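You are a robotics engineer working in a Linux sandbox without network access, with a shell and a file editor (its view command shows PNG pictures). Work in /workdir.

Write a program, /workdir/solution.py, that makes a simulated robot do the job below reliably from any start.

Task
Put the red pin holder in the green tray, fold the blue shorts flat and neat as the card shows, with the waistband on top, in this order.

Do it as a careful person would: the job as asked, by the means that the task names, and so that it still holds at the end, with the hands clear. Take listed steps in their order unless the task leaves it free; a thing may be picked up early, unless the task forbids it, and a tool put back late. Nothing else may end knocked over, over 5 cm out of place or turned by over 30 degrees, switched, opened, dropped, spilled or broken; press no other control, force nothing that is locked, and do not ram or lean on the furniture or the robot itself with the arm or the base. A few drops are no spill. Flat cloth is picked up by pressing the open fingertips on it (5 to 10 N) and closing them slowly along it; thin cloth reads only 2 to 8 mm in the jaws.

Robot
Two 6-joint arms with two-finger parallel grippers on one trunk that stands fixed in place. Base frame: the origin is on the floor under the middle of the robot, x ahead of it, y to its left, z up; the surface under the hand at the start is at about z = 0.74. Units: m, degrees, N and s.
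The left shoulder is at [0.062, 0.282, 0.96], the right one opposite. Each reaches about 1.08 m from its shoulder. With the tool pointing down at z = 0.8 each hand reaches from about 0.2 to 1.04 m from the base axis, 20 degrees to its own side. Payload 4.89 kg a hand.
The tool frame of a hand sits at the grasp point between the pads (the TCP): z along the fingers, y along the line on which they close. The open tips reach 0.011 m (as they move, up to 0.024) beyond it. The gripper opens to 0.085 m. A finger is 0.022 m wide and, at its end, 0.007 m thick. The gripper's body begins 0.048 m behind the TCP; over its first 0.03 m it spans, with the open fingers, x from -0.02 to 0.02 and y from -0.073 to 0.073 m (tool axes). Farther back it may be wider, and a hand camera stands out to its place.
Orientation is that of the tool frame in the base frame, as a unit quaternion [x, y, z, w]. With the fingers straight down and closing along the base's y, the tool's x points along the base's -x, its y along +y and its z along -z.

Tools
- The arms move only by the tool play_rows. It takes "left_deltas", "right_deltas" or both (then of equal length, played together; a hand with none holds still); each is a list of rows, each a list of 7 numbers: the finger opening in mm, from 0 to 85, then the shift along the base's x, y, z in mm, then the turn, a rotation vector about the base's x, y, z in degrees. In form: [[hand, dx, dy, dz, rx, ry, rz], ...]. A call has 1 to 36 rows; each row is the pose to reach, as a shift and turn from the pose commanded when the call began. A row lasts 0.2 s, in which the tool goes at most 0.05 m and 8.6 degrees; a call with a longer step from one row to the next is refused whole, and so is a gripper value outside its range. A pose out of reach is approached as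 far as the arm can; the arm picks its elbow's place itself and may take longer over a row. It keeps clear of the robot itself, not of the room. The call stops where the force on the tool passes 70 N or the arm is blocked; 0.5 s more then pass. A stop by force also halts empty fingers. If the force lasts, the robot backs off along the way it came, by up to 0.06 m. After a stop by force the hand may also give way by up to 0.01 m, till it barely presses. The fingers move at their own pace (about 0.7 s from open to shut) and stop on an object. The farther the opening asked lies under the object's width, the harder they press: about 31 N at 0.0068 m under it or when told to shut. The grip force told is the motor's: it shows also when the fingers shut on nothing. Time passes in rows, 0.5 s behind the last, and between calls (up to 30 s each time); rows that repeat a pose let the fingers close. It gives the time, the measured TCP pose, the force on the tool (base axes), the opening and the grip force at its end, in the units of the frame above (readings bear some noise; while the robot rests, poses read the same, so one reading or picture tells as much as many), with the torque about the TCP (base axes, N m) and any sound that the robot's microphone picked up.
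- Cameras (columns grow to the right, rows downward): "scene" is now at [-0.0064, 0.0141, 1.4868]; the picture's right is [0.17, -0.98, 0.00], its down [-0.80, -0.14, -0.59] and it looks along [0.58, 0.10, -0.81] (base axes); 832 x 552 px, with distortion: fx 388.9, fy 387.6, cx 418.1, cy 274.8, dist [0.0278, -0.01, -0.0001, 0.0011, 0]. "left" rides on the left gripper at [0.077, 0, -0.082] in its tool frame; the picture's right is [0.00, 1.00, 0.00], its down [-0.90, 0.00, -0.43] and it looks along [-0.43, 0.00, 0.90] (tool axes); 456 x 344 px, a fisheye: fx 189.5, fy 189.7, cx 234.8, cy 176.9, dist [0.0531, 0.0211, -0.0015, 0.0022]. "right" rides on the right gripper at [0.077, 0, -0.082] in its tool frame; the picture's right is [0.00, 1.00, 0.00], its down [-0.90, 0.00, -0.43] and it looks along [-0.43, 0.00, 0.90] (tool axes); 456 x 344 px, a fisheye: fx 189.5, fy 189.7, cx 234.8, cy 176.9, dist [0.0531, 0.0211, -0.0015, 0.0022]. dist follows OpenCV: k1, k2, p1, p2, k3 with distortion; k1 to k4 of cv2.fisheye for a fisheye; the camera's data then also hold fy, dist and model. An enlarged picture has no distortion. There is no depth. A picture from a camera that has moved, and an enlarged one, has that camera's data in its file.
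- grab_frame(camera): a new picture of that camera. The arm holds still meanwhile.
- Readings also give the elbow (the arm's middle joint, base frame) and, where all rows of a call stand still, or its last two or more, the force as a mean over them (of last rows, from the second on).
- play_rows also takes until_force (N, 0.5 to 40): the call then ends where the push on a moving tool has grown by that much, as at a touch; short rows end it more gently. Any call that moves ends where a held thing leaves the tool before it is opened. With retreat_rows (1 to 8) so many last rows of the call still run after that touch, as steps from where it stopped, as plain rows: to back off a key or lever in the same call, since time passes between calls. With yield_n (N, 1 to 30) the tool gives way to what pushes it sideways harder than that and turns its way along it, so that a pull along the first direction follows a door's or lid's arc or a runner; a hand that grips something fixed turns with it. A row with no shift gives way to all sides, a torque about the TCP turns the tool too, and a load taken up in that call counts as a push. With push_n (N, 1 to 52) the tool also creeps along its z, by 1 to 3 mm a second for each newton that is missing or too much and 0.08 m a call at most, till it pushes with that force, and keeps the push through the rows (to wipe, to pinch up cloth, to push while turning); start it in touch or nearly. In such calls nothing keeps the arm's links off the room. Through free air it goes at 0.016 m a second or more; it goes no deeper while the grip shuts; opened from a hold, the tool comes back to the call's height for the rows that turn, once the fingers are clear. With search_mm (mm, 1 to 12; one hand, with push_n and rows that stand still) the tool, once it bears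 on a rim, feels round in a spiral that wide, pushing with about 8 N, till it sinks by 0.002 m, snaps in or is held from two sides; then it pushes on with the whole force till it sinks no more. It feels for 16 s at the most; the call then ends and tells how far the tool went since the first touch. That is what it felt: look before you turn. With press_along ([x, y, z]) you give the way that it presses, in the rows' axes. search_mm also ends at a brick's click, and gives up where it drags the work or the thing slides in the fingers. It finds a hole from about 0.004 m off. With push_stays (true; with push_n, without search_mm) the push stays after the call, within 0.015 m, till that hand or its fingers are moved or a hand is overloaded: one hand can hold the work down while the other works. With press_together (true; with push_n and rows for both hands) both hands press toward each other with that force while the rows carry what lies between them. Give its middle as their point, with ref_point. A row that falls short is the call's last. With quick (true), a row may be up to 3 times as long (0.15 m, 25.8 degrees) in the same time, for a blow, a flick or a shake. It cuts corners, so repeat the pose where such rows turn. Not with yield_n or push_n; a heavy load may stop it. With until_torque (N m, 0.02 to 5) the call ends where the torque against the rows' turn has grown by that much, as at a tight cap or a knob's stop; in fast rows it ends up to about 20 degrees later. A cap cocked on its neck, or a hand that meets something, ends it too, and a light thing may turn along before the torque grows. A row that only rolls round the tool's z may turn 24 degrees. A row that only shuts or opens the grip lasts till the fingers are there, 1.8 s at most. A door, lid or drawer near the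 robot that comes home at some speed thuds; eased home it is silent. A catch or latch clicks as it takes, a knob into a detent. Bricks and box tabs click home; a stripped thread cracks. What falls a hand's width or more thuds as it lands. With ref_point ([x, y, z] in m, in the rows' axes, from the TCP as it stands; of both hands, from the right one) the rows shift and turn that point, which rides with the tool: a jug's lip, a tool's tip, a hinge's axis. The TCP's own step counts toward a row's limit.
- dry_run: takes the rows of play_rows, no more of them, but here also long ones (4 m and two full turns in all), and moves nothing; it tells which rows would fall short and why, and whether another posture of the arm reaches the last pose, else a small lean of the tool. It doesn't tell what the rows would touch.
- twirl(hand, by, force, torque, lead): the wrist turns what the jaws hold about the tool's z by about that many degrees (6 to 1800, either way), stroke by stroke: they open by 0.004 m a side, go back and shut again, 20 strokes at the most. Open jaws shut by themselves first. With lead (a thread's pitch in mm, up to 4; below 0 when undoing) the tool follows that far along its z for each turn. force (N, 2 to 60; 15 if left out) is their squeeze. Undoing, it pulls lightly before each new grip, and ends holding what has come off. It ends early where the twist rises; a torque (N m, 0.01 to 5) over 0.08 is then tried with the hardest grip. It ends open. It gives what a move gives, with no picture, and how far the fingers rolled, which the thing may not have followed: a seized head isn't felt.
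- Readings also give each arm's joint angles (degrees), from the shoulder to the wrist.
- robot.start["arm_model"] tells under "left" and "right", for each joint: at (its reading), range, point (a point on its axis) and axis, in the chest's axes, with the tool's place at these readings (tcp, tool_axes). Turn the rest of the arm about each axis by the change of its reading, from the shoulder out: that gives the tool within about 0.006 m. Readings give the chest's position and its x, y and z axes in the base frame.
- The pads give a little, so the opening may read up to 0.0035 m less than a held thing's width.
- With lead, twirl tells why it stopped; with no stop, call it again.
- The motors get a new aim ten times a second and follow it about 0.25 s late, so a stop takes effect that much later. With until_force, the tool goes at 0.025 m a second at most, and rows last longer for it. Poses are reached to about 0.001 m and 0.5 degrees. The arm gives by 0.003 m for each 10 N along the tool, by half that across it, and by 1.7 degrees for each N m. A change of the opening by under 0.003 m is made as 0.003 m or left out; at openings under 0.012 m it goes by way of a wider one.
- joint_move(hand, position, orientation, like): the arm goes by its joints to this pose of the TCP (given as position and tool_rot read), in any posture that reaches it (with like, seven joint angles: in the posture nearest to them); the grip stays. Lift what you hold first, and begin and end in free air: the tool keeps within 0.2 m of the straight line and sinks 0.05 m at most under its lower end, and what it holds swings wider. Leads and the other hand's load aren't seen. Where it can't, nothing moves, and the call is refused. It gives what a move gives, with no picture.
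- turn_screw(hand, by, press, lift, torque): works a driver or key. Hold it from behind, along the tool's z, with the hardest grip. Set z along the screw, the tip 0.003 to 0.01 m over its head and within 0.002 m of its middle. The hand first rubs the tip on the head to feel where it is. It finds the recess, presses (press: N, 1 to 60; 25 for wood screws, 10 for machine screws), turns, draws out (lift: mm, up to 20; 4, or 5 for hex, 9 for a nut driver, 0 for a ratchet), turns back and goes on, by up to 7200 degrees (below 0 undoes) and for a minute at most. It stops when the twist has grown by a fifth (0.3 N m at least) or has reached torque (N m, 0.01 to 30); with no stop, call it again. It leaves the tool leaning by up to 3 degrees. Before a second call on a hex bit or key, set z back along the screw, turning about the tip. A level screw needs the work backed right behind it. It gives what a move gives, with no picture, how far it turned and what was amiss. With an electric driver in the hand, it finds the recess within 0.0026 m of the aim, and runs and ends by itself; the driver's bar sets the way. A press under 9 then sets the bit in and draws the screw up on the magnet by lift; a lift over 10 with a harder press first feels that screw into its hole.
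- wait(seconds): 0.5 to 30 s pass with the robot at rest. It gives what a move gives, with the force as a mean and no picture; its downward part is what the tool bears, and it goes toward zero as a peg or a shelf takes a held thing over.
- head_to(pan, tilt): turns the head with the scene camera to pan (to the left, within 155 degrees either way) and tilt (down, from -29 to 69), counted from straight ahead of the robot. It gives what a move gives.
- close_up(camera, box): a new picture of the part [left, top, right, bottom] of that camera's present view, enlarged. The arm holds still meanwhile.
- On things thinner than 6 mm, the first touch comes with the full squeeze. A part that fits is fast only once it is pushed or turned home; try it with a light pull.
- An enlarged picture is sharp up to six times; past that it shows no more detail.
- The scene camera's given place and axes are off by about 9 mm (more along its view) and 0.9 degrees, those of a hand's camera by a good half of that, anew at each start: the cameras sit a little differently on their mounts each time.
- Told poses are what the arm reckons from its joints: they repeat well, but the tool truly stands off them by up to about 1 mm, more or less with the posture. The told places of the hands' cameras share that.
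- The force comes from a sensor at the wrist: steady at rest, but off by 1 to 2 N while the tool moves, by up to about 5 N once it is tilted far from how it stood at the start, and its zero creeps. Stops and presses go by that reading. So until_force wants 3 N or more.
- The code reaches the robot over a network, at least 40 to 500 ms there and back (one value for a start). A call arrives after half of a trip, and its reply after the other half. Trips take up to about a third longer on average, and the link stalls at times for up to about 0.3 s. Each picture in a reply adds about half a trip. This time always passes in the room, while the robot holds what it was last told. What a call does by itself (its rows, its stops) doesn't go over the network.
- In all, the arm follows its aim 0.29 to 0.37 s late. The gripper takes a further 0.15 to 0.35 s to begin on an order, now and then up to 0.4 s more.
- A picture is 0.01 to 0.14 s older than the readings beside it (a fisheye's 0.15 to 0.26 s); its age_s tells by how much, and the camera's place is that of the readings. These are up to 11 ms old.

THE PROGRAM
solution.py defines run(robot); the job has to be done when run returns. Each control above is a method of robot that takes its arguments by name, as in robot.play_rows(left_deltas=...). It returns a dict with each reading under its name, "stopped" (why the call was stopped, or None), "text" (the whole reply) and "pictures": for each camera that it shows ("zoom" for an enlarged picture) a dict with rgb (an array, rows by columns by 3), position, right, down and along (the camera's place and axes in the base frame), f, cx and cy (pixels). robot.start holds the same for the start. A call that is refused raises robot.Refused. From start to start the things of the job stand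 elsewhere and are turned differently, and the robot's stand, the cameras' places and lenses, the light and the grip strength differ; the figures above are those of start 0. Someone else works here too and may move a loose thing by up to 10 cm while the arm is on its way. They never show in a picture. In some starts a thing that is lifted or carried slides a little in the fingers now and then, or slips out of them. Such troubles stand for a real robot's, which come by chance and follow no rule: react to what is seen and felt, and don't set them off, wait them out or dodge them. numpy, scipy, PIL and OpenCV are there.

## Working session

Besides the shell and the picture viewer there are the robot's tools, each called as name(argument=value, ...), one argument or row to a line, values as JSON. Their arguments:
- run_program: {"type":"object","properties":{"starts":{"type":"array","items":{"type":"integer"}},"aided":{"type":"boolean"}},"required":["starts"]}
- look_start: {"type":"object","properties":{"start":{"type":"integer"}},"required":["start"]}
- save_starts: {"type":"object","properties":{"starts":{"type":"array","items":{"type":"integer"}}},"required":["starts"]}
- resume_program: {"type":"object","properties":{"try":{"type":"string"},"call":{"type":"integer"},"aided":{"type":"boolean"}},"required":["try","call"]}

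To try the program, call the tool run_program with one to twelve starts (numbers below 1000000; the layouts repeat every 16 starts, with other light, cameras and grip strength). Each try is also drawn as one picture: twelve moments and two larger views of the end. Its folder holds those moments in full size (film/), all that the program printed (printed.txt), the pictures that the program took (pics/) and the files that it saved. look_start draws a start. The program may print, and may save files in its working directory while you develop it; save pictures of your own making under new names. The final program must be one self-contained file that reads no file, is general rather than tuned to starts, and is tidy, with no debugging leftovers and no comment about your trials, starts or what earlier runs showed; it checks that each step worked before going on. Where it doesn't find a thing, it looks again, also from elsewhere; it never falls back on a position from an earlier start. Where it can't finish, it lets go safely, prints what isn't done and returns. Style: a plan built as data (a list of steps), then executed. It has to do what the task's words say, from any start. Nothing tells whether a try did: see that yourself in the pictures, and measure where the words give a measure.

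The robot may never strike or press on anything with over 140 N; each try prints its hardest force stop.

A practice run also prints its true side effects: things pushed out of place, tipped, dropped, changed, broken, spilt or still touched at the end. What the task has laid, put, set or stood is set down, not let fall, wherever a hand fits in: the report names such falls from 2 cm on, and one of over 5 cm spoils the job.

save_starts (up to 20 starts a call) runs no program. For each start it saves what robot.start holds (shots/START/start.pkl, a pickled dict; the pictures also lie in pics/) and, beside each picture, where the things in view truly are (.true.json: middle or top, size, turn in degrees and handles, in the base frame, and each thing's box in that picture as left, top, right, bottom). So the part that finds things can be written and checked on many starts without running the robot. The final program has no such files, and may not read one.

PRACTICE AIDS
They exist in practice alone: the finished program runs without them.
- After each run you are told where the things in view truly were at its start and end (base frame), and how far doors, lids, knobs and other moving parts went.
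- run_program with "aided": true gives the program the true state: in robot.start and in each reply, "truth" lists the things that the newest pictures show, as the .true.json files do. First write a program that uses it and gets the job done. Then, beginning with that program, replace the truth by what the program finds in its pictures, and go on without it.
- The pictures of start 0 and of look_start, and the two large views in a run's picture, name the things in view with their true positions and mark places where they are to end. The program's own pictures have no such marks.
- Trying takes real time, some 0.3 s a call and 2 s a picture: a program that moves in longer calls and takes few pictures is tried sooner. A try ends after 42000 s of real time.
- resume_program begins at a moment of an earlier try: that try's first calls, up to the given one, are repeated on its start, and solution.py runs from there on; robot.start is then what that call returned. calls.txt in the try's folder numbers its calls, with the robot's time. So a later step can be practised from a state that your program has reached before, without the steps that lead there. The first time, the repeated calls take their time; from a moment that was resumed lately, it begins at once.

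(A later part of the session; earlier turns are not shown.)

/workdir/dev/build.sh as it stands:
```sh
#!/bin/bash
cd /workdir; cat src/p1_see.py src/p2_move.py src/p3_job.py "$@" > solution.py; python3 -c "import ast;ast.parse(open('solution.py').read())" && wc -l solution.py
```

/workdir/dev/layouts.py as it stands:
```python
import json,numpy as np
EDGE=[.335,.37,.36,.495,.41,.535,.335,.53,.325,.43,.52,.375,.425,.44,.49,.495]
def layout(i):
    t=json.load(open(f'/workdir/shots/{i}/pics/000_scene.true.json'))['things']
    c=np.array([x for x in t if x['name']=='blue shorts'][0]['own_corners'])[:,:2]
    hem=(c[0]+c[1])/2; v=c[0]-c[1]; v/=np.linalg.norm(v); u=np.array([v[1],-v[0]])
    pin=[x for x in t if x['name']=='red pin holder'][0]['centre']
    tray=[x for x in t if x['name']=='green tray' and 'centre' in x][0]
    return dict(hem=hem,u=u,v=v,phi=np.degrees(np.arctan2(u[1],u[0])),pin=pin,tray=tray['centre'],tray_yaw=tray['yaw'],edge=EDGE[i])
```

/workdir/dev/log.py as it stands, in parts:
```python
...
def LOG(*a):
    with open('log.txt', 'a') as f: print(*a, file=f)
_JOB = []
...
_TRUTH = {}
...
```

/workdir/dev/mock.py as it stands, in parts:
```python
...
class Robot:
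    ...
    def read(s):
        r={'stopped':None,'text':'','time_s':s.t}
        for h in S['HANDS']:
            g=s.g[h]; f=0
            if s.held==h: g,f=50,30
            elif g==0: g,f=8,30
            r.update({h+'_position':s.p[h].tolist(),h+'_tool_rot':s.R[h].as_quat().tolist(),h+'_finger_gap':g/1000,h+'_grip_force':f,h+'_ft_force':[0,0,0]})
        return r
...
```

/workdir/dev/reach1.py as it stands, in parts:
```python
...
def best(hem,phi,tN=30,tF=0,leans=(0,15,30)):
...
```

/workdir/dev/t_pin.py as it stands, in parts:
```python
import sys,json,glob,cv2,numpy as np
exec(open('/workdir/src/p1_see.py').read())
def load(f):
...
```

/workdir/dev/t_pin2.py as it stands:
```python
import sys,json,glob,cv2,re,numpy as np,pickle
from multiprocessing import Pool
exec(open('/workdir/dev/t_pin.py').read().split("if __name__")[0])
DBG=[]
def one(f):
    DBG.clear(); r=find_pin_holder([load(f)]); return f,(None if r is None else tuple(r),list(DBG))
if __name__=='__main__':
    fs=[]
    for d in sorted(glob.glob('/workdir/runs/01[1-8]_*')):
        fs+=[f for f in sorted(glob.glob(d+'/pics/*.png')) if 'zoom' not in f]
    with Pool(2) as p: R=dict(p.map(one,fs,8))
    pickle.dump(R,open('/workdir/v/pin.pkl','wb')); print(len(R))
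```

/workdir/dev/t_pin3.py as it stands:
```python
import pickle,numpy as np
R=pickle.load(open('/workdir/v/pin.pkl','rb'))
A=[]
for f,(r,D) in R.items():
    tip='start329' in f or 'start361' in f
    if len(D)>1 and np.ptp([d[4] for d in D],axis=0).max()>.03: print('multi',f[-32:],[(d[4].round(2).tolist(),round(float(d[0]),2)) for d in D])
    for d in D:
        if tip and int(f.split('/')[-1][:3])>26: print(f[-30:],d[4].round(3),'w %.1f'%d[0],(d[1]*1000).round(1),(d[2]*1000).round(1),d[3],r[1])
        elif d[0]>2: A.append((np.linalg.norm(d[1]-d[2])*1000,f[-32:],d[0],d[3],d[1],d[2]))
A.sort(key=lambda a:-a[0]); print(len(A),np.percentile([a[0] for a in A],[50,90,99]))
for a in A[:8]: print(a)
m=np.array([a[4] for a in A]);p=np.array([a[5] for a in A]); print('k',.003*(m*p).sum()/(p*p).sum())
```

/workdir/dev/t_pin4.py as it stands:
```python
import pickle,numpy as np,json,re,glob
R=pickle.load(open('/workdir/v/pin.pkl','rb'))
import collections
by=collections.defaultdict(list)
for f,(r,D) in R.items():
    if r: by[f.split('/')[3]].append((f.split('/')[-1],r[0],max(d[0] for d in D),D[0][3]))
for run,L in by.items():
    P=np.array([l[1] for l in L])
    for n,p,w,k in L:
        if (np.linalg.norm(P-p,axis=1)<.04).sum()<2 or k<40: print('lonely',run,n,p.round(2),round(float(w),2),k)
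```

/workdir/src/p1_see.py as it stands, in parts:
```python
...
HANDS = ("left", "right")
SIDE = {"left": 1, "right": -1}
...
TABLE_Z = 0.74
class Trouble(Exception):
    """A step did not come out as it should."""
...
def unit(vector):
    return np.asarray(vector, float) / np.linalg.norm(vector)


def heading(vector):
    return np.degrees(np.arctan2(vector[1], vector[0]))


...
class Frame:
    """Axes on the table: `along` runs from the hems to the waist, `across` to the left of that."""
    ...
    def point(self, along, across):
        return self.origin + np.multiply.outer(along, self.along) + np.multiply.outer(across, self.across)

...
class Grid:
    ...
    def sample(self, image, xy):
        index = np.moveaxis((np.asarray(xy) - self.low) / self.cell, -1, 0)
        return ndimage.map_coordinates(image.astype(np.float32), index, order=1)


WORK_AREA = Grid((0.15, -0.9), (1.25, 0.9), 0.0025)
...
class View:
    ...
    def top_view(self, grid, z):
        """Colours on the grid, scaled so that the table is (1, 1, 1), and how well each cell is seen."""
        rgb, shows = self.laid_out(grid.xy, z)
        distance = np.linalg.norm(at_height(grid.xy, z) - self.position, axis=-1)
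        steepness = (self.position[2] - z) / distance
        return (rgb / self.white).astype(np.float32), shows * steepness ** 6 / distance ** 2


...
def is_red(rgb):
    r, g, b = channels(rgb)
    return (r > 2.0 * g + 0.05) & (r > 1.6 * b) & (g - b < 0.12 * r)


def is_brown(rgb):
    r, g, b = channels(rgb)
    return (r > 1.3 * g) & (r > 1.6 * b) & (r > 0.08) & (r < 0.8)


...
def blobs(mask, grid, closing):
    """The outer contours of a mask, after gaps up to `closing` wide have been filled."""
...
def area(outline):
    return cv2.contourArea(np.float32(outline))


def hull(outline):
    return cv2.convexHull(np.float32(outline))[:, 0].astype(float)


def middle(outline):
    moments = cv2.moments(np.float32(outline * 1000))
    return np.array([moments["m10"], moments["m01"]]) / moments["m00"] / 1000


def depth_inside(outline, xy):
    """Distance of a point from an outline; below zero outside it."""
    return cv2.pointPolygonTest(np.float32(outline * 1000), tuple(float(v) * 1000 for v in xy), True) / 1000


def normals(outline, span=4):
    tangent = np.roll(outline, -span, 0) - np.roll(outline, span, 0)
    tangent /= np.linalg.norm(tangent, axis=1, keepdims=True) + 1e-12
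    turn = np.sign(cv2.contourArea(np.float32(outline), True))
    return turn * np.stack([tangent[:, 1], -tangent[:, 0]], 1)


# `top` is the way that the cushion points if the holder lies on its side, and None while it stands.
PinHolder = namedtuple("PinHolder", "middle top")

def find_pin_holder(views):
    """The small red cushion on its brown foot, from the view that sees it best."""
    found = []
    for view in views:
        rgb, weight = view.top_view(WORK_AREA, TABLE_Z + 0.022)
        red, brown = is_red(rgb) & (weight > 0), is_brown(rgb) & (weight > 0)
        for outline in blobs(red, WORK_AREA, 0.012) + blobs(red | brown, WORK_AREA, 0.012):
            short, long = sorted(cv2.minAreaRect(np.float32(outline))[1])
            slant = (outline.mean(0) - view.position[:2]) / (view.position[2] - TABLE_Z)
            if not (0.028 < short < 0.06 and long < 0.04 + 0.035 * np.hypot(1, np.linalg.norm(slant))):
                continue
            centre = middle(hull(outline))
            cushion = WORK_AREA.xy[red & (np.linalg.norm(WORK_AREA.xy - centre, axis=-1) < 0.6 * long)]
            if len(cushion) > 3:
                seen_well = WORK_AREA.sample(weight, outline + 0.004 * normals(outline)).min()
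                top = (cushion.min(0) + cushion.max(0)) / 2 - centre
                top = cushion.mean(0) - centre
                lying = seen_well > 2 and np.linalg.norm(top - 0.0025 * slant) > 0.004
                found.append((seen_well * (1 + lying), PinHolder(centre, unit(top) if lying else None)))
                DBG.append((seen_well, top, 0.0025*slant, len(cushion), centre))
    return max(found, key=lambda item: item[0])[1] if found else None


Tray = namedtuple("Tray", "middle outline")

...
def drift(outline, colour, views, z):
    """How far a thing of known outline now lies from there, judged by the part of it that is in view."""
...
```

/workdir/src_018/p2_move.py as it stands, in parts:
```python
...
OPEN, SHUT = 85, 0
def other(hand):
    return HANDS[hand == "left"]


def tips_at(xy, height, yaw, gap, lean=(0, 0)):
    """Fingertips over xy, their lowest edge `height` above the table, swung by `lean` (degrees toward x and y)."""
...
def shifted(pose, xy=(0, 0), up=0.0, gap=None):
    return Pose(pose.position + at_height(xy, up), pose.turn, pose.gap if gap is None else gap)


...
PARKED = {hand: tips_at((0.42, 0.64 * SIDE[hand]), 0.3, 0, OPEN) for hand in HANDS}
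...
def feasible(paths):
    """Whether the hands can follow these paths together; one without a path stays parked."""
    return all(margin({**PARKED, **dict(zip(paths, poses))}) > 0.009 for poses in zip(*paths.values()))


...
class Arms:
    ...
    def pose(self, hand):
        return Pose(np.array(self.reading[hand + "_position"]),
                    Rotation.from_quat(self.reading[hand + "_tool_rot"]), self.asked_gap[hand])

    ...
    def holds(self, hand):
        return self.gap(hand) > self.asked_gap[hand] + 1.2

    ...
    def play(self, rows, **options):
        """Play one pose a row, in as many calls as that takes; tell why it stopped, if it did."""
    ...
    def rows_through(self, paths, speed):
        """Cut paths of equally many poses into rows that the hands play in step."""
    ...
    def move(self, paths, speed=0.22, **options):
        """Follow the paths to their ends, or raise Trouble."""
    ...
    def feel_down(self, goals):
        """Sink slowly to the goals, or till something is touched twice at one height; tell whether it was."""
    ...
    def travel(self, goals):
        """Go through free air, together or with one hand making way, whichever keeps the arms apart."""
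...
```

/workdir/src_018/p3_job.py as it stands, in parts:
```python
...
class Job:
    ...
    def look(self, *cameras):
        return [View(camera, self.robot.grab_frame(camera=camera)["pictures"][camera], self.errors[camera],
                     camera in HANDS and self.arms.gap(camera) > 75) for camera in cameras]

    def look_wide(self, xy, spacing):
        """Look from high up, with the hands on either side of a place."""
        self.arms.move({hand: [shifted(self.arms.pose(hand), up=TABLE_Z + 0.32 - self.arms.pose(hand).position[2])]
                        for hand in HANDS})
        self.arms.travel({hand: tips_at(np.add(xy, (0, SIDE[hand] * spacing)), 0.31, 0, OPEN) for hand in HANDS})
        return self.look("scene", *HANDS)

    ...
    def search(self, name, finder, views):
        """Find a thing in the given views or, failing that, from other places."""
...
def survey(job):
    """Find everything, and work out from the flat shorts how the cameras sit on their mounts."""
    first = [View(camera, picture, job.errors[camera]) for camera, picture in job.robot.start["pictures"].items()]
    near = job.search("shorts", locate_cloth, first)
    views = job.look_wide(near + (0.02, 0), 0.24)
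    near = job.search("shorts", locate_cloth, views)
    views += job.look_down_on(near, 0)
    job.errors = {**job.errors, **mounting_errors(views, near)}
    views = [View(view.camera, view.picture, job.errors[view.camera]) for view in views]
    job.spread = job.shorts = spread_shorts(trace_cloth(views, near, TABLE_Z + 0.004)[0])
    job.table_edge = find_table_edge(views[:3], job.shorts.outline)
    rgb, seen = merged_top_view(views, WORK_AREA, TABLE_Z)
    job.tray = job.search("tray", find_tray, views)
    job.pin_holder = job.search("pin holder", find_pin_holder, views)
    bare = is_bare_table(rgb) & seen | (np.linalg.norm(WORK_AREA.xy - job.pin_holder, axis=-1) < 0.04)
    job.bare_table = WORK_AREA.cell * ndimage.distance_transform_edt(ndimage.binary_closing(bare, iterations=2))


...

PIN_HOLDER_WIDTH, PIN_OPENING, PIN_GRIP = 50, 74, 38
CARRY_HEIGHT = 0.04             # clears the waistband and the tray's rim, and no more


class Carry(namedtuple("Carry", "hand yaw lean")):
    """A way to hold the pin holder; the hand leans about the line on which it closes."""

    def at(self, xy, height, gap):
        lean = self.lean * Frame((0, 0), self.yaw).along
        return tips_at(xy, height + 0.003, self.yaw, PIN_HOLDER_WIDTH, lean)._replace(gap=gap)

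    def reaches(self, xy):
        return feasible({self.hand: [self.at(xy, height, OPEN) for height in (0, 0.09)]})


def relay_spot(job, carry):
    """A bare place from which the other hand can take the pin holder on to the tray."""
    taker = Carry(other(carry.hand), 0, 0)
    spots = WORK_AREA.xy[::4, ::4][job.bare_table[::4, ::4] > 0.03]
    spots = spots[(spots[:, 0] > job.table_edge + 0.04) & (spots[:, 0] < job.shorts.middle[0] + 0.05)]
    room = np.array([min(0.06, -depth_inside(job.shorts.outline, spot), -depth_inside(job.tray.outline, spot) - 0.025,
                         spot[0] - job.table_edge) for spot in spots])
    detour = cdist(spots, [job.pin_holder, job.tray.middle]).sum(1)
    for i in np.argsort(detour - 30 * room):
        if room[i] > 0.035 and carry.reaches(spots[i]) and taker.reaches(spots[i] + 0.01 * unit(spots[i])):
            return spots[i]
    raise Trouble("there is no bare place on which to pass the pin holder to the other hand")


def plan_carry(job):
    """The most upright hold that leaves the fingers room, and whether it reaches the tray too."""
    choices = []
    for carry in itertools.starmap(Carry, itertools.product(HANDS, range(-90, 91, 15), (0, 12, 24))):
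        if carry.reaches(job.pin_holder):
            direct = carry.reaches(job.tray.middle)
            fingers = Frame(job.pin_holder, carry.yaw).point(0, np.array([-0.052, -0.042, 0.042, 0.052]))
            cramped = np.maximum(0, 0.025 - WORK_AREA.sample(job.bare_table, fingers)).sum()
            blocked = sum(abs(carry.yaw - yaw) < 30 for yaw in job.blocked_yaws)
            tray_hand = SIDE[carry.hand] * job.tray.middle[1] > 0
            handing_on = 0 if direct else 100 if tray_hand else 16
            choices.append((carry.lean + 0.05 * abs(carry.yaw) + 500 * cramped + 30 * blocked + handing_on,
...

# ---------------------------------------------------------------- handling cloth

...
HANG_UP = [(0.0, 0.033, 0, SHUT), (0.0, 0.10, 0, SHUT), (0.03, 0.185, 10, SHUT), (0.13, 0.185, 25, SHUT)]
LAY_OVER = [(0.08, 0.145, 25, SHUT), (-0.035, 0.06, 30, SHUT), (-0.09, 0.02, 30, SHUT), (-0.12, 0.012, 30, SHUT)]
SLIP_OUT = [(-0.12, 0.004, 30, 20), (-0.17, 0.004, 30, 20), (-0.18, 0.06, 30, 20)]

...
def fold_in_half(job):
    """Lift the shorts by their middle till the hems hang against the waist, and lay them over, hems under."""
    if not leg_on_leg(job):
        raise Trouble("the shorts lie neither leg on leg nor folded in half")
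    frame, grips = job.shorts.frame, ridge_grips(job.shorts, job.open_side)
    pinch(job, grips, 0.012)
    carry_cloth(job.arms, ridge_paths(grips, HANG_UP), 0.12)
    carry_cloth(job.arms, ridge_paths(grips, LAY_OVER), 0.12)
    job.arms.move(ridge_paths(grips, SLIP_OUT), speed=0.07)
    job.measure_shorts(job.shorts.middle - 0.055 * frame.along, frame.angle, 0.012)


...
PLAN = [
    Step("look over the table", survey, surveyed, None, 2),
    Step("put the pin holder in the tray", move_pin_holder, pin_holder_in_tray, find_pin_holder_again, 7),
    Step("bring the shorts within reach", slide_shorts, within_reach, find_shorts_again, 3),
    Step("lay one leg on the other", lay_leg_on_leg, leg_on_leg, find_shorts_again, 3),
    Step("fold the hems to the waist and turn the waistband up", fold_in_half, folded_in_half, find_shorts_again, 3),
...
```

```bash
cd /workdir && python3 - <<'E'
p='src/p1_see.py'; s=open(p).read()
a=s.index('def find_pin_holder'); b=s.index('Tray = namedtuple')
s=s[:a]+'''def find_pin_holder(views):
    """The small red cushion on its brown foot, from the view that sees it best."""
    found = []
    for view in views:
        rgb, weight = view.top_view(WORK_AREA, TABLE_Z + 0.022)
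        red, brown = is_red(rgb) & (weight > 0), is_brown(rgb) & (weight > 0)
        for outline in blobs(red, WORK_AREA, 0.012) + blobs(red | brown, WORK_AREA, 0.012):
            short, long = sorted(cv2.minAreaRect(np.float32(outline))[1])
            slant = (outline.mean(0) - view.position[:2]) / (view.position[2] - TABLE_Z)
            if not (0.028 < short < 0.06 and long < 0.04 + 0.035 * np.hypot(1, np.linalg.norm(slant))):
                continue
            centre = middle(hull(outline))
            cushion = WORK_AREA.xy[red & (np.linalg.norm(WORK_AREA.xy - centre, axis=-1) < 0.6 * long)]
            if len(cushion) > 3 and area(hull(cushion)) > 1e-5:
                seen_well = WORK_AREA.sample(weight, outline + 0.004 * normals(outline)).min()
                top = middle(hull(cushion)) - centre
                lying = seen_well > 2 and np.linalg.norm(top - 0.0025 * slant) > 0.004
                found.append((seen_well * (1 + lying), PinHolder(centre, unit(top) if lying else None)))
                DBG.append((seen_well, top, 0.0025*slant, len(cushion), centre))
    return max(found, key=lambda item: item[0])[1] if found else None


'''+s[b:]
open(p,'w').write(s)
E
time OMP_NUM_THREADS=1 python3 dev/t_pin2.py; python3 dev/t_pin3.py;python3 dev/t_pin4.py
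```

```text
2540
17_start329/pics/027_right.png [ 0.719 -0.389] w 5.7 [0. 0.] [1.4 0.1] 227 None
17_start329/pics/027_right.png [ 0.717 -0.389] w 5.4 [ 1.8 -0.9] [1.4 0.1] 227 None
17_start329/pics/028_scene.png [ 0.722 -0.4  ] w 0.1 [0. 0.] [ 2.4 -1.4] 244 None
17_start329/pics/028_scene.png [ 0.719 -0.397] w 0.1 [ 3.3 -2.8] [ 2.4 -1.3] 244 None
17_start329/pics/041_scene.png [ 0.918 -0.115] w 0.0 [26.9 -9.5] [ 3.  -0.4] 8 None
17_start329/pics/048_scene.png [ 0.916 -0.114] w 0.0 [28.  -9.2] [ 3.  -0.4] 9 None
17_start329/pics/062_scene.png [ 0.926 -0.109] w 0.0 [ 29.5 -10.8] [ 3.1 -0.5] 9 None
17_start361/pics/027_scene.png [0.589 0.275] w 0.2 [2.4 7.6] [1.9 0.9] 91 None
017_start361/pics/028_left.png [0.616 0.274] w 6.2 [1.2 5.7] [-0.1  0.2] 111 [0.19931769 0.97993493]
17_start361/pics/034_scene.png [0.59  0.273] w 0.2 [2.6 9.8] [2.  0.9] 91 None
017_start361/pics/035_left.png [0.616 0.271] w 4.6 [1.5 5.4] [ 0.6 -0.2] 120 [0.26364892 0.9646187 ]
17_start361/pics/041_scene.png [0.596 0.285] w 0.1 [ 3.2 12.1] [2.  1.1] 88 None
017_start361/pics/042_left.png [0.615 0.271] w 2.4 [0. 0.] [-0.4 -1.1] 183 [0.20823597 0.97807862]
017_start361/pics/042_left.png [0.614 0.268] w 2.2 [0.7 3.2] [-0.4 -1.1] 183 [0.20823597 0.97807862]
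788 [0.98982178 1.36201952 1.8080837 ]
(np.float64(2.5567359995896717), '/015_start197/pics/025_right.png', np.float32(9.79027), 166, array([-0.00148587, -0.00037987]), array([1.03921694e-03, 2.11954669e-05]))
(np.float64(2.490712890715956), '/018_start412/pics/008_right.png', np.float32(2.0588405), 268, array([ 0.00351144, -0.00206228]), array([ 0.00139341, -0.00075172]))
(np.float64(2.1167843866983795), 's/015_start197/pics/029_left.png', np.float32(9.875244), 188, array([-0.00081499, -0.00081143]), array([0.00067164, 0.00069546]))
(np.float64(1.8873485150921239), 's/018_start413/pics/019_left.png', np.float32(2.0159044), 391, array([0., 0.]), array([ 1.88580862e-03, -7.62251479e-05]))
(np.float64(1.8701579562274013), 's/016_start199/pics/032_left.png', np.float32(2.0548885), 411, array([0., 0.]), array([0.00164003, 0.00089876]))
(np.float64(1.8681346901195615), 'ns/011_start59/pics/032_left.png', np.float32(2.1534216), 417, array([0., 0.]), array([ 0.00158868, -0.00098287]))
(np.float64(1.8402482889046878), '/018_start408/pics/019_right.png', np.float32(2.1808932), 434, array([0., 0.]), array([1.84011485e-03, 2.21609400e-05]))
(np.float64(1.817675792030827), 's/014_start159/pics/034_left.png', np.float32(2.3766038), 397, array([0., 0.]), array([ 0.00173865, -0.00053014]))
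k 0.001345009662626089
lonely 011_start42 033_scene.png [0.87 0.4 ] 0.03 236
lonely 014_start159 035_scene.png [0.73 0.53] 0.04 208
lonely 016_start167 035_scene.png [0.8  0.47] 0.04 286
lonely 016_start183 034_scene.png [0.82 0.44] 0.04 288
lonely 016_start202 035_scene.png [0.87 0.38] 0.03 228
lonely 016_start218 034_scene.png [0.86 0.39] 0.03 236
lonely 016_start229 034_scene.png [0.87 0.27] 0.04 291
lonely 016_start261 034_scene.png [0.9  0.28] 0.03 300
lonely 017_start329 041_scene.png [ 0.92 -0.11] 0.03 8
lonely 017_start329 048_scene.png [ 0.92 -0.11] 0.03 9
lonely 017_start329 062_scene.png [ 0.93 -0.11] 0.03 9
lonely 018_start403 035_scene.png [0.8  0.33] 0.05 164
lonely 018_start407 049_scene.png [0.83 0.45] 0.03 271
real	1m30.524s
user	2m11.522s
sys	0m26.505s
```

```bash
cd /workdir && python3 - <<'E'
p='src/p1_see.py'; s=open(p).read()
s=s.replace("                DBG.append((seen_well, top, 0.0025*slant, len(cushion), centre))\n","")
s=s.replace("PinHolder(centre, unit(top) if lying else None)))","PinHolder(centre, unit(top) if lying else np.zeros(2))))")
s=s.replace("# `top` is the way that the cushion points if the holder lies on its side, and None while it stands.","# `top` is the way that the cushion points if the holder lies on its side; it is zero while the holder stands.")
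open(p,'w').write(s)

p='src/p3_job.py'; s=open(p).read()
s=s.replace("WORK_AREA.xy - job.pin_holder, axis=-1) < 0.04)","WORK_AREA.xy - job.pin_holder.middle, axis=-1) < 0.04)")
a=s.index('PIN_HOLDER_WIDTH, PIN_OPENING'); b=s.index('# ---------------------------------------------------------------- handling cloth')
s=s[:a]+'''PIN_HOLDER_WIDTH, PIN_OPENING, PIN_GRIP = 50, 74, 38
CARRY_HEIGHT = 0.04             # clears the waistband and the tray's rim
RIGHTING_ROLL = 55              # rolled this far, a holder that lay on its side settles on its foot


class Hold(namedtuple("Hold", "hand yaw lean")):
    """A way to hold the pin holder; the hand leans about the line on which it closes."""

    def at(self, xy, height, gap):
        lean = self.lean * Frame((0, 0), self.yaw).along
        return tips_at(xy, height + 0.003, self.yaw, PIN_HOLDER_WIDTH, lean)._replace(gap=gap)

    def reaches(self, xy):
        return feasible({self.hand: [self.at(xy, height, OPEN) for height in (0, 0.09)]})


def ways_to_carry(holder):
    """Holds for taking and for setting down, with their cost; a holder on its side is rolled upright on the way."""
    if not holder.top.any():
        for hold in itertools.starmap(Hold, itertools.product(HANDS, range(-90, 91, 15), (0, 12, 24))):
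            yield hold.lean + 0.05 * abs(hold.yaw), hold, hold
        return
    yaw, roll = (heading(holder.top) + 90) % 180 - 90, np.copysign(RIGHTING_ROLL, holder.top[0])
    for hand, lean, end_yaw in itertools.product(HANDS, (-30, -15, 0, 15), range(-90, 91, 45)):
        end_lean = np.clip(lean + roll, -40, 25)
        yield (3 * abs(lean + roll - end_lean) + 0.05 * abs(end_yaw - yaw),
               Hold(hand, yaw, lean), Hold(hand, end_yaw, end_lean))


def plan_carry(job):
    """The best pair of holds that leaves the fingers room, and whether it reaches the tray."""
    choices = []
    for cost, take, put in ways_to_carry(job.pin_holder):
        if take.reaches(job.pin_holder.middle):
            direct = put.reaches(job.tray.middle)
            fingers = Frame(job.pin_holder.middle, take.yaw).point(0, np.array([-0.052, -0.042, 0.042, 0.052]))
            cramped = np.maximum(0, 0.025 - WORK_AREA.sample(job.bare_table, fingers)).sum()
            blocked = sum(abs(take.yaw - yaw) < 30 for yaw in job.blocked_yaws)
            tray_hand = SIDE[take.hand] * job.tray.middle[1] > 0
            handing_on = 0 if direct else 100 if tray_hand else 16
            choices.append((cost + 500 * cramped + 30 * blocked + handing_on, take, put, direct))
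    if not choices:
        raise Trouble("the pin holder is out of reach")
    return min(choices)[1:]


def relay_spot(job, put):
    """A bare place from which the other hand can take the pin holder on to the tray."""
    taker = Hold(other(put.hand), 0, 0)
    spots = WORK_AREA.xy[::4, ::4][job.bare_table[::4, ::4] > 0.03]
    spots = spots[(spots[:, 0] > job.table_edge + 0.04) & (spots[:, 0] < job.shorts.middle[0] + 0.05)]
    room = np.array([min(0.06, -depth_inside(job.shorts.outline, spot), -depth_inside(job.tray.outline, spot) - 0.025,
                         spot[0] - job.table_edge) for spot in spots])
    detour = cdist(spots, [job.pin_holder.middle, job.tray.middle]).sum(1)
    for i in np.argsort(detour - 30 * room):
        if room[i] > 0.035 and put.reaches(spots[i]) and taker.reaches(spots[i] + 0.01 * unit(spots[i])):
            return spots[i]
    raise Trouble("there is no bare place on which to pass the pin holder to the other hand")


def hover_over_pin_holder(job):
    """Go just above the pin holder, till a look from there shows it as it was thought to be."""
    for _ in range(4):
        expected, (take, put, direct) = job.pin_holder, plan_carry(job)
        job.arms.travel({**PARKED, take.hand: take.at(expected.middle, 0.09, OPEN)})
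        seen = job.pin_holder = job.search("pin holder", find_pin_holder, job.look(take.hand, "scene"))
        if (np.linalg.norm(seen.middle - expected.middle) < 0.02 and np.linalg.norm(seen.top - expected.top) < 0.25
                and job.arms.pose(take.hand).position[2] < TABLE_Z + 0.15):
            return take, put, direct
    raise Trouble("the pin holder does not stay in one place")


def lift_pin_holder(job, take):
    arms, hand = job.arms, take.hand
    spot = job.pin_holder.middle - 0.008 * job.pin_holder.top
    on_cloth = depth_inside(job.shorts.outline, spot) > -0.02
    arms.move({hand: [take.at(spot, 0.05, PIN_OPENING)]}, speed=0.12)
    if arms.feel_down({hand: take.at(spot, 0.007 * on_cloth, PIN_OPENING)}):
        job.blocked_yaws.append(take.yaw)
        raise Trouble("the fingers met something on the way down to the pin holder")
    arms.move({hand: [shifted(arms.pose(hand), gap=PIN_GRIP)]})
    if not arms.holds(hand):
        raise Trouble("the fingers missed the pin holder")
    carry_pin_holder(arms, take, spot)


def carry_pin_holder(arms, hold, xy):
    arms.move({hold.hand: [hold.at(xy, CARRY_HEIGHT, PIN_GRIP)]}, speed=0.16)
    if not arms.holds(hold.hand):
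        raise Trouble("the pin holder slipped out of the fingers")


def follow_tray(job, put):
    """With the pin holder over the tray, look whether the tray is still there, and go after it if not."""
    for _ in range(2):
        shift = drift(job.tray.outline, is_green, job.look(put.hand, "scene"), TABLE_Z + 0.015)
        if np.linalg.norm(shift) < 0.015:
            break
        job.tray = Tray(job.tray.middle + shift, job.tray.outline + shift)
        carry_pin_holder(job.arms, put, job.tray.middle)
    return job.tray.middle


def move_pin_holder(job):
    """Set the pin holder in the tray or, where one hand cannot do that, within the other hand's reach."""
    take, put, direct = hover_over_pin_holder(job)
    arms, hand, goal = job.arms, take.hand, job.tray.middle if direct else relay_spot(job, put)
    lift_pin_holder(job, take)
    carry_pin_holder(arms, put, goal)
    if direct:
        goal = follow_tray(job, put)
    arms.feel_down({hand: put.at(goal, -0.002, PIN_GRIP)})
    arms.move({hand: [shifted(arms.pose(hand), gap=PIN_OPENING), put.at(goal, 0.05, PIN_OPENING),
                      put.at(goal, 0.09, OPEN)]}, speed=0.12)
    job.pin_holder = job.search("pin holder", find_pin_holder, job.look(hand, "scene"))


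def find_pin_holder_again(job):
    views = job.look_wide(job.shorts.middle, 0.3)
    job.tray = job.search("tray", find_tray, views)
    job.pin_holder = job.search("pin holder", find_pin_holder, views)


def pin_holder_in_tray(job):
    """Whether it is inside the rim, and upright unless it lies too near the rim for the fingers to get round it."""
    depth = depth_inside(job.tray.outline, job.pin_holder.middle)
    return depth > 0.024 and (depth < 0.05 or not job.pin_holder.top.any())


'''+s[b:]
s=s.replace("(-0.035, 0.06, 30, SHUT), (-0.09, 0.02, 30, SHUT), (-0.12, 0.012, 30, SHUT)]","(-0.035, 0.06, 30, SHUT), (-0.08, 0.02, 30, SHUT), (-0.108, 0.012, 30, SHUT)]")
s=s.replace("SLIP_OUT = [(-0.12, 0.004, 30, 20), (-0.17, 0.004, 30, 20), (-0.18, 0.06, 30, 20)]","SLIP_OUT = [(-0.108, 0.004, 30, 20), (-0.158, 0.004, 30, 20), (-0.168, 0.06, 30, 20)]")
s=s.replace("job.shorts.middle - 0.055 * frame.along","job.shorts.middle - 0.06 * frame.along")
open(p,'w').write(s)
E
cat dev/mock.py | head -80
```

```text
"""Offline mock: exact kinematics, flat synthetic pictures, ideal cloth."""
import sys,pickle,time,json; sys.path.insert(0,'/workdir/dev')
import numpy as np, cv2
from scipy.spatial.transform import Rotation as Rot
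from layouts import layout
S={}
exec(''.join(open('/workdir/src/'+f).read() for f in ('p1_see.py','p2_move.py','p3_job.py')),S)
class Refused(Exception): pass
SPREAD=np.array([[0,.24],[0,.03],[.143,0],[0,-.03],[0,-.24],[.25,-.19],[.365,-.146],[.365,.146],[.25,.19]])
class Robot:
    Refused=Refused
    def __init__(s,i):
        s.L=layout(i); st=pickle.load(open(f'/workdir/shots/{i}/start.pkl','rb')); s.st=st
        s.p={h:np.array(st[h+'_position']) for h in S['HANDS']}; s.R={h:Rot.from_quat(st[h+'_tool_rot']) for h in S['HANDS']}; s.g={h:85. for h in S['HANDS']}
        s.cloth=s.L['hem']+SPREAD[:,:1]*s.L['u']+SPREAD[:,1:]*s.L['v']; s.pin=np.array(s.L['pin'][:2]); s.held=None; s.t=0; s.worst=(1,); s.stage=0; s.calls=0
        s.start={**s.read(),'pictures':{c:s.pic(c) for c in ('scene','left','right')}}
    def read(s):
        r={'stopped':None,'text':'','time_s':s.t}
        for h in S['HANDS']:
            g=s.g[h]; f=0
            if s.held==h: g,f=50,30
            elif g==0: g,f=8,30
            r.update({h+'_position':s.p[h].tolist(),h+'_tool_rot':s.R[h].as_quat().tolist(),h+'_finger_gap':g/1000,h+'_grip_force':f,h+'_ft_force':[0,0,0]})
        return r
    def pic(s,c):
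        p=dict(s.st['pictures'][c]); H,W=p['rgb'].shape[:2]
        if c!='scene':
            M=s.R[c].as_matrix(); p['position']=s.p[c]+M@[0.077,0,-0.082]
            a=np.arcsin(.43); p['right']=M@[0,1,0]; p['down']=M@[-np.cos(a),0,-np.sin(a)]; p['along']=M@[-np.sin(a),0,np.cos(a)]
        p['dist']=[0]*5; u,v=np.meshgrid((np.arange(W)-p['cx'])/p['f'],(np.arange(H)-p['cy'])/p['fy'])
        if c=='scene': d=np.stack([u,v,0*u+1],-1)
        else: t=np.hypot(u,v)+1e-9; d=np.stack([u/t*np.sin(t),v/t*np.sin(t),np.cos(t)],-1)
        d=d@np.array([p['right'],p['down'],p['along']]); o=np.array(p['position'])
        img=np.zeros((H,W,3),np.uint8)
        def layer(poly,z,col):
            m=np.zeros((1400,2000),np.uint8); cv2.fillPoly(m,[np.int32(np.round((poly+[0,1])[:,::-1]*1000))],255)
            xy=o[:2]+d[...,:2]*((z-o[2])/np.minimum(d[...,2:],-1e-3))
            a=cv2.remap(m,np.float32((xy[...,1]+1)*1000),np.float32(xy[...,0]*1000),cv2.INTER_LINEAR)[...,None]/255
            img[:]=img*(1-a)+a*np.array(col)
        e=s.L['edge']; img[:]=(40,35,30)
        layer(np.array([[e,-.8],[e,.8],[1.3,.8],[1.3,-.8]]),.74,(200,120,50)); layer(np.array([[e+.015,-.78],[e+.015,.78],[1.3,.78],[1.3,-.78]]),.74,(140,140,135))
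        layer(np.array([[e+.02,-.5],[e+.02,.5],[e+.045,.5],[e+.045,-.5]]),.74,(190,160,50))
        layer(s.cloth,.745,(40,60,130)); layer(cv2.boxPoints((tuple(s.L['tray'][:2]),(.14,.2),s.L['tray_yaw'])),.755,(20,70,45))
        a=np.linspace(0,6.28,30); layer(s.pin+.022*np.c_[np.cos(a),np.sin(a)],.762,(170,20,20))
        p['rgb']=img; return p
    def grab_frame(s,camera): s.t+=.3; return {'pictures':{camera:s.pic(camera)}}
    def head_to(s,**k): print('   head_to',k)
    def play_rows(s,left_deltas=None,right_deltas=None,**kw):
        json.dumps([left_deltas,right_deltas,kw]); s.calls+=1
        D={h:np.array(d) for h,d in (('left',left_deltas),('right',right_deltas)) if d}; p0,R0=dict(s.p),dict(s.R)
        f=sys._getframe(); names=[]
        while f: names.append(f.f_code.co_name); f=f.f_back
        n=len(next(iter(D.values()))); assert n<=36; s.t+=.2*n+.8
        for i in range(n):
            for h,d in D.items():
                p=p0[h]+d[i,1:4]/1000; R=Rot.from_rotvec(d[i,4:],degrees=True)*R0[h]
                assert np.linalg.norm(p-s.p[h])<=.05 and (R*s.R[h].inv()).magnitude()<np.radians(8.6) and 0<=d[i,0]<=85,(names[:5],i)
                s.p[h],s.R[h],s.g[h]=p,R,d[i,0]
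                if 20<d[i,0]<50 and np.linalg.norm(p[:2]-s.pin)<.015 and p[2]<.78: s.held=h
                if s.held==h:
                    s.pin=(p+R.apply([0,0,.012]))[:2]
                    if d[i,0]>55: s.held=None
            m=S['margin']({h:S['Pose'](s.p[h],s.R[h],0) for h in S['HANDS']})
            s.worst=min(s.worst,(round(float(m),3),names[2:5],s.p['left'].round(2).tolist(),s.p['right'].round(2).tolist()))
        J=s.job
        if kw.get('push_n')==5:
            a=[p0[h][:2] for h in S['HANDS']]; b=[s.p[h][:2] for h in S['HANDS']]; t=np.radians(S['heading'](b[0]-b[1])-S['heading'](a[0]-a[1]))
            s.cloth=(s.cloth-np.mean(a,0))@np.array([[np.cos(t),np.sin(t)],[-np.sin(t),np.cos(t)]])+np.mean(b,0); print('   slide',(np.mean(b,0)-np.mean(a,0)).round(3),round(np.degrees(t)))
        if 'carry_cloth' in names and s.g['left']==0:
            fr=J.spread.frame
            if 'lay_leg_on_leg' in names and s.stage==0:
                s.side=np.sign(fr.local(s.p['left'][:2])[1]); s.stage=1
                s.cloth=fr.point(*(np.array([[0,.24],[0,.03],[.143,.008],[.365,.008],[.365,.146],[.25,.19]])*[1,s.side]).T); print('   fold',tuple(S['best_leg_way'](J.spread)),'at',fr.origin.round(3))
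            if 'fold_in_half' in names and s.p['left'][2]<.79:
                x=fr.local(s.p['left'][:2])[0]-.02+.195; s.cloth=fr.point(*(np.array([[x-.195,.205],[x-.195,.008],[x,.008],[x,.235]])*[1,s.side]).T)
            if 'turn_over' in names and s.p['left'][2]<.79:
                x=fr.local(s.p['left'][:2])[0]+.02; s.cloth=fr.point(*(np.array([[x-.195,.235],[x-.195,.008],[x,.008],[x,.205]])*[1,s.side]).T)
        return s.read()
init=S['Job'].__init__
def init2(self,robot): init(self,robot); robot.job=self
```

```bash
cd /workdir && python3 dev/mock.py 0 3 7 10 2>&1 | cut -c1-200; cat > dev/v8.py <<'E'
K = (START // 16) % 6
_plan_carry, _relay_spot, _TIPPED = plan_carry, relay_spot, []
def plan_carry(job):
    if K < 4 and not _TIPPED:
        yaw, a, b = [(0, 24, -40), (10, -35, 27), (80, 24, -40), (-45, -35, 27)][K]
        return Hold('right', yaw, a), Hold('right', yaw, b), False
    out = _plan_carry(job); LOG('    plan', job.pin_holder, out); return out
def relay_spot(job, put):
    if K < 4 and not _TIPPED:
        _TIPPED.append(1)
        return job.spread.frame.point(0.1, -0.12) if K == 2 else job.pin_holder.middle - (0.04, 0.0)
    return _relay_spot(job, put)
_carry_pin = carry_pin_holder
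def carry_pin_holder(arms, hold, xy):
    job = _JOB[0]
    if K >= 4 and not _TIPPED and np.linalg.norm(xy - job.pin_holder.middle) > 0.05 and (K == 4 or np.linalg.norm(xy - job.tray.middle) < 0.02):
        t = job.tray.outline; rims = (t + np.roll(t, 1, 0)) / 2
        spot = job.spread.frame.point(0.345, 0.0) if K == 4 else min(rims, key=lambda r: r[1]) + (0, 0.005)
        _TIPPED.append(1); _carry_pin(arms, hold, spot); at = arms.pose(hold.hand)
        arms.play({hold.hand: [shifted(at, gap=62)] * 4}); LOG('    DROP', K, spot.round(3))
        arms.play(arms.rows_through({hold.hand: [shifted(at, up=0.04, gap=62), shifted(at, up=0.04, gap=38)]}, 0.1))
        raise Trouble('forced drop')
    return _carry_pin(arms, hold, xy)
_in_tray = pin_holder_in_tray
def _in_tray2(job):
    t = _TRUTH.get('red pin holder', {}); LOG('    pin seen', job.pin_holder, 'true', t.get('centre'), 'tilt', t.get('tilt'), 'yaw', t.get('yaw')); return _in_tray(job)
PLAN[1] = PLAN[1]._replace(worked=_in_tray2)
del PLAN[2:]
E
dev/build.sh dev/log.py dev/v8.py
```

```text
layout 0
   fold (1, 'left', (0, 0), (0, 0)) at [0.364 0.08 ]
Done: the folded shorts are 0.230 m wide and 0.192 m long.
   sim 128 s, 34 calls, cpu 4.5 worst (0.039, ['move', 'travel', 'hover_over_pin_holder'], [0.6, -0.27, 0.85], [0.42, -0.64, 1.05]) x 0.4 0.595 edge 0.335 waist0 0.73
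layout 3
   slide [-0.041  0.022] 4
   fold (1, 'right', (10, 0), (0, 0)) at [ 0.513 -0.059]
Done: the folded shorts are 0.229 m wide and 0.196 m long.
   sim 160 s, 46 calls, cpu 5.4 worst (0.01, ['lay_leg_on_leg', 'carry_out', 'run'], [0.53, -0.3, 0.81], [0.87, -0.23, 0.81]) x 0.549 0.745 edge 0.495 waist0 0.921
layout 7
   slide [-0.005 -0.018] 2
   fold (1, 'right', (20, 10), (0, 10)) at [ 0.548 -0.039]
Done: the folded shorts are 0.229 m wide and 0.194 m long.
   sim 158 s, 46 calls, cpu 5.9 worst (0.01, ['move', 'travel', 'pinch'], [0.57, 0.18, 0.81], [0.89, 0.1, 0.81]) x 0.584 0.779 edge 0.53 waist0 0.92
layout 10
   slide [-0.103  0.   ] 0
   fold (-1, 'right', (0, 30), (0, 0)) at [ 0.538 -0.012]
Done: the folded shorts are 0.229 m wide and 0.192 m long.
   sim 158 s, 46 calls, cpu 5.9 worst (0.009, ['lay_leg_on_leg', 'carry_out', 'run'], [0.56, 0.23, 0.78], [0.87, 0.16, 0.78]) x 0.578 0.773 edge 0.52 waist0 1.007
1212 solution.py
```

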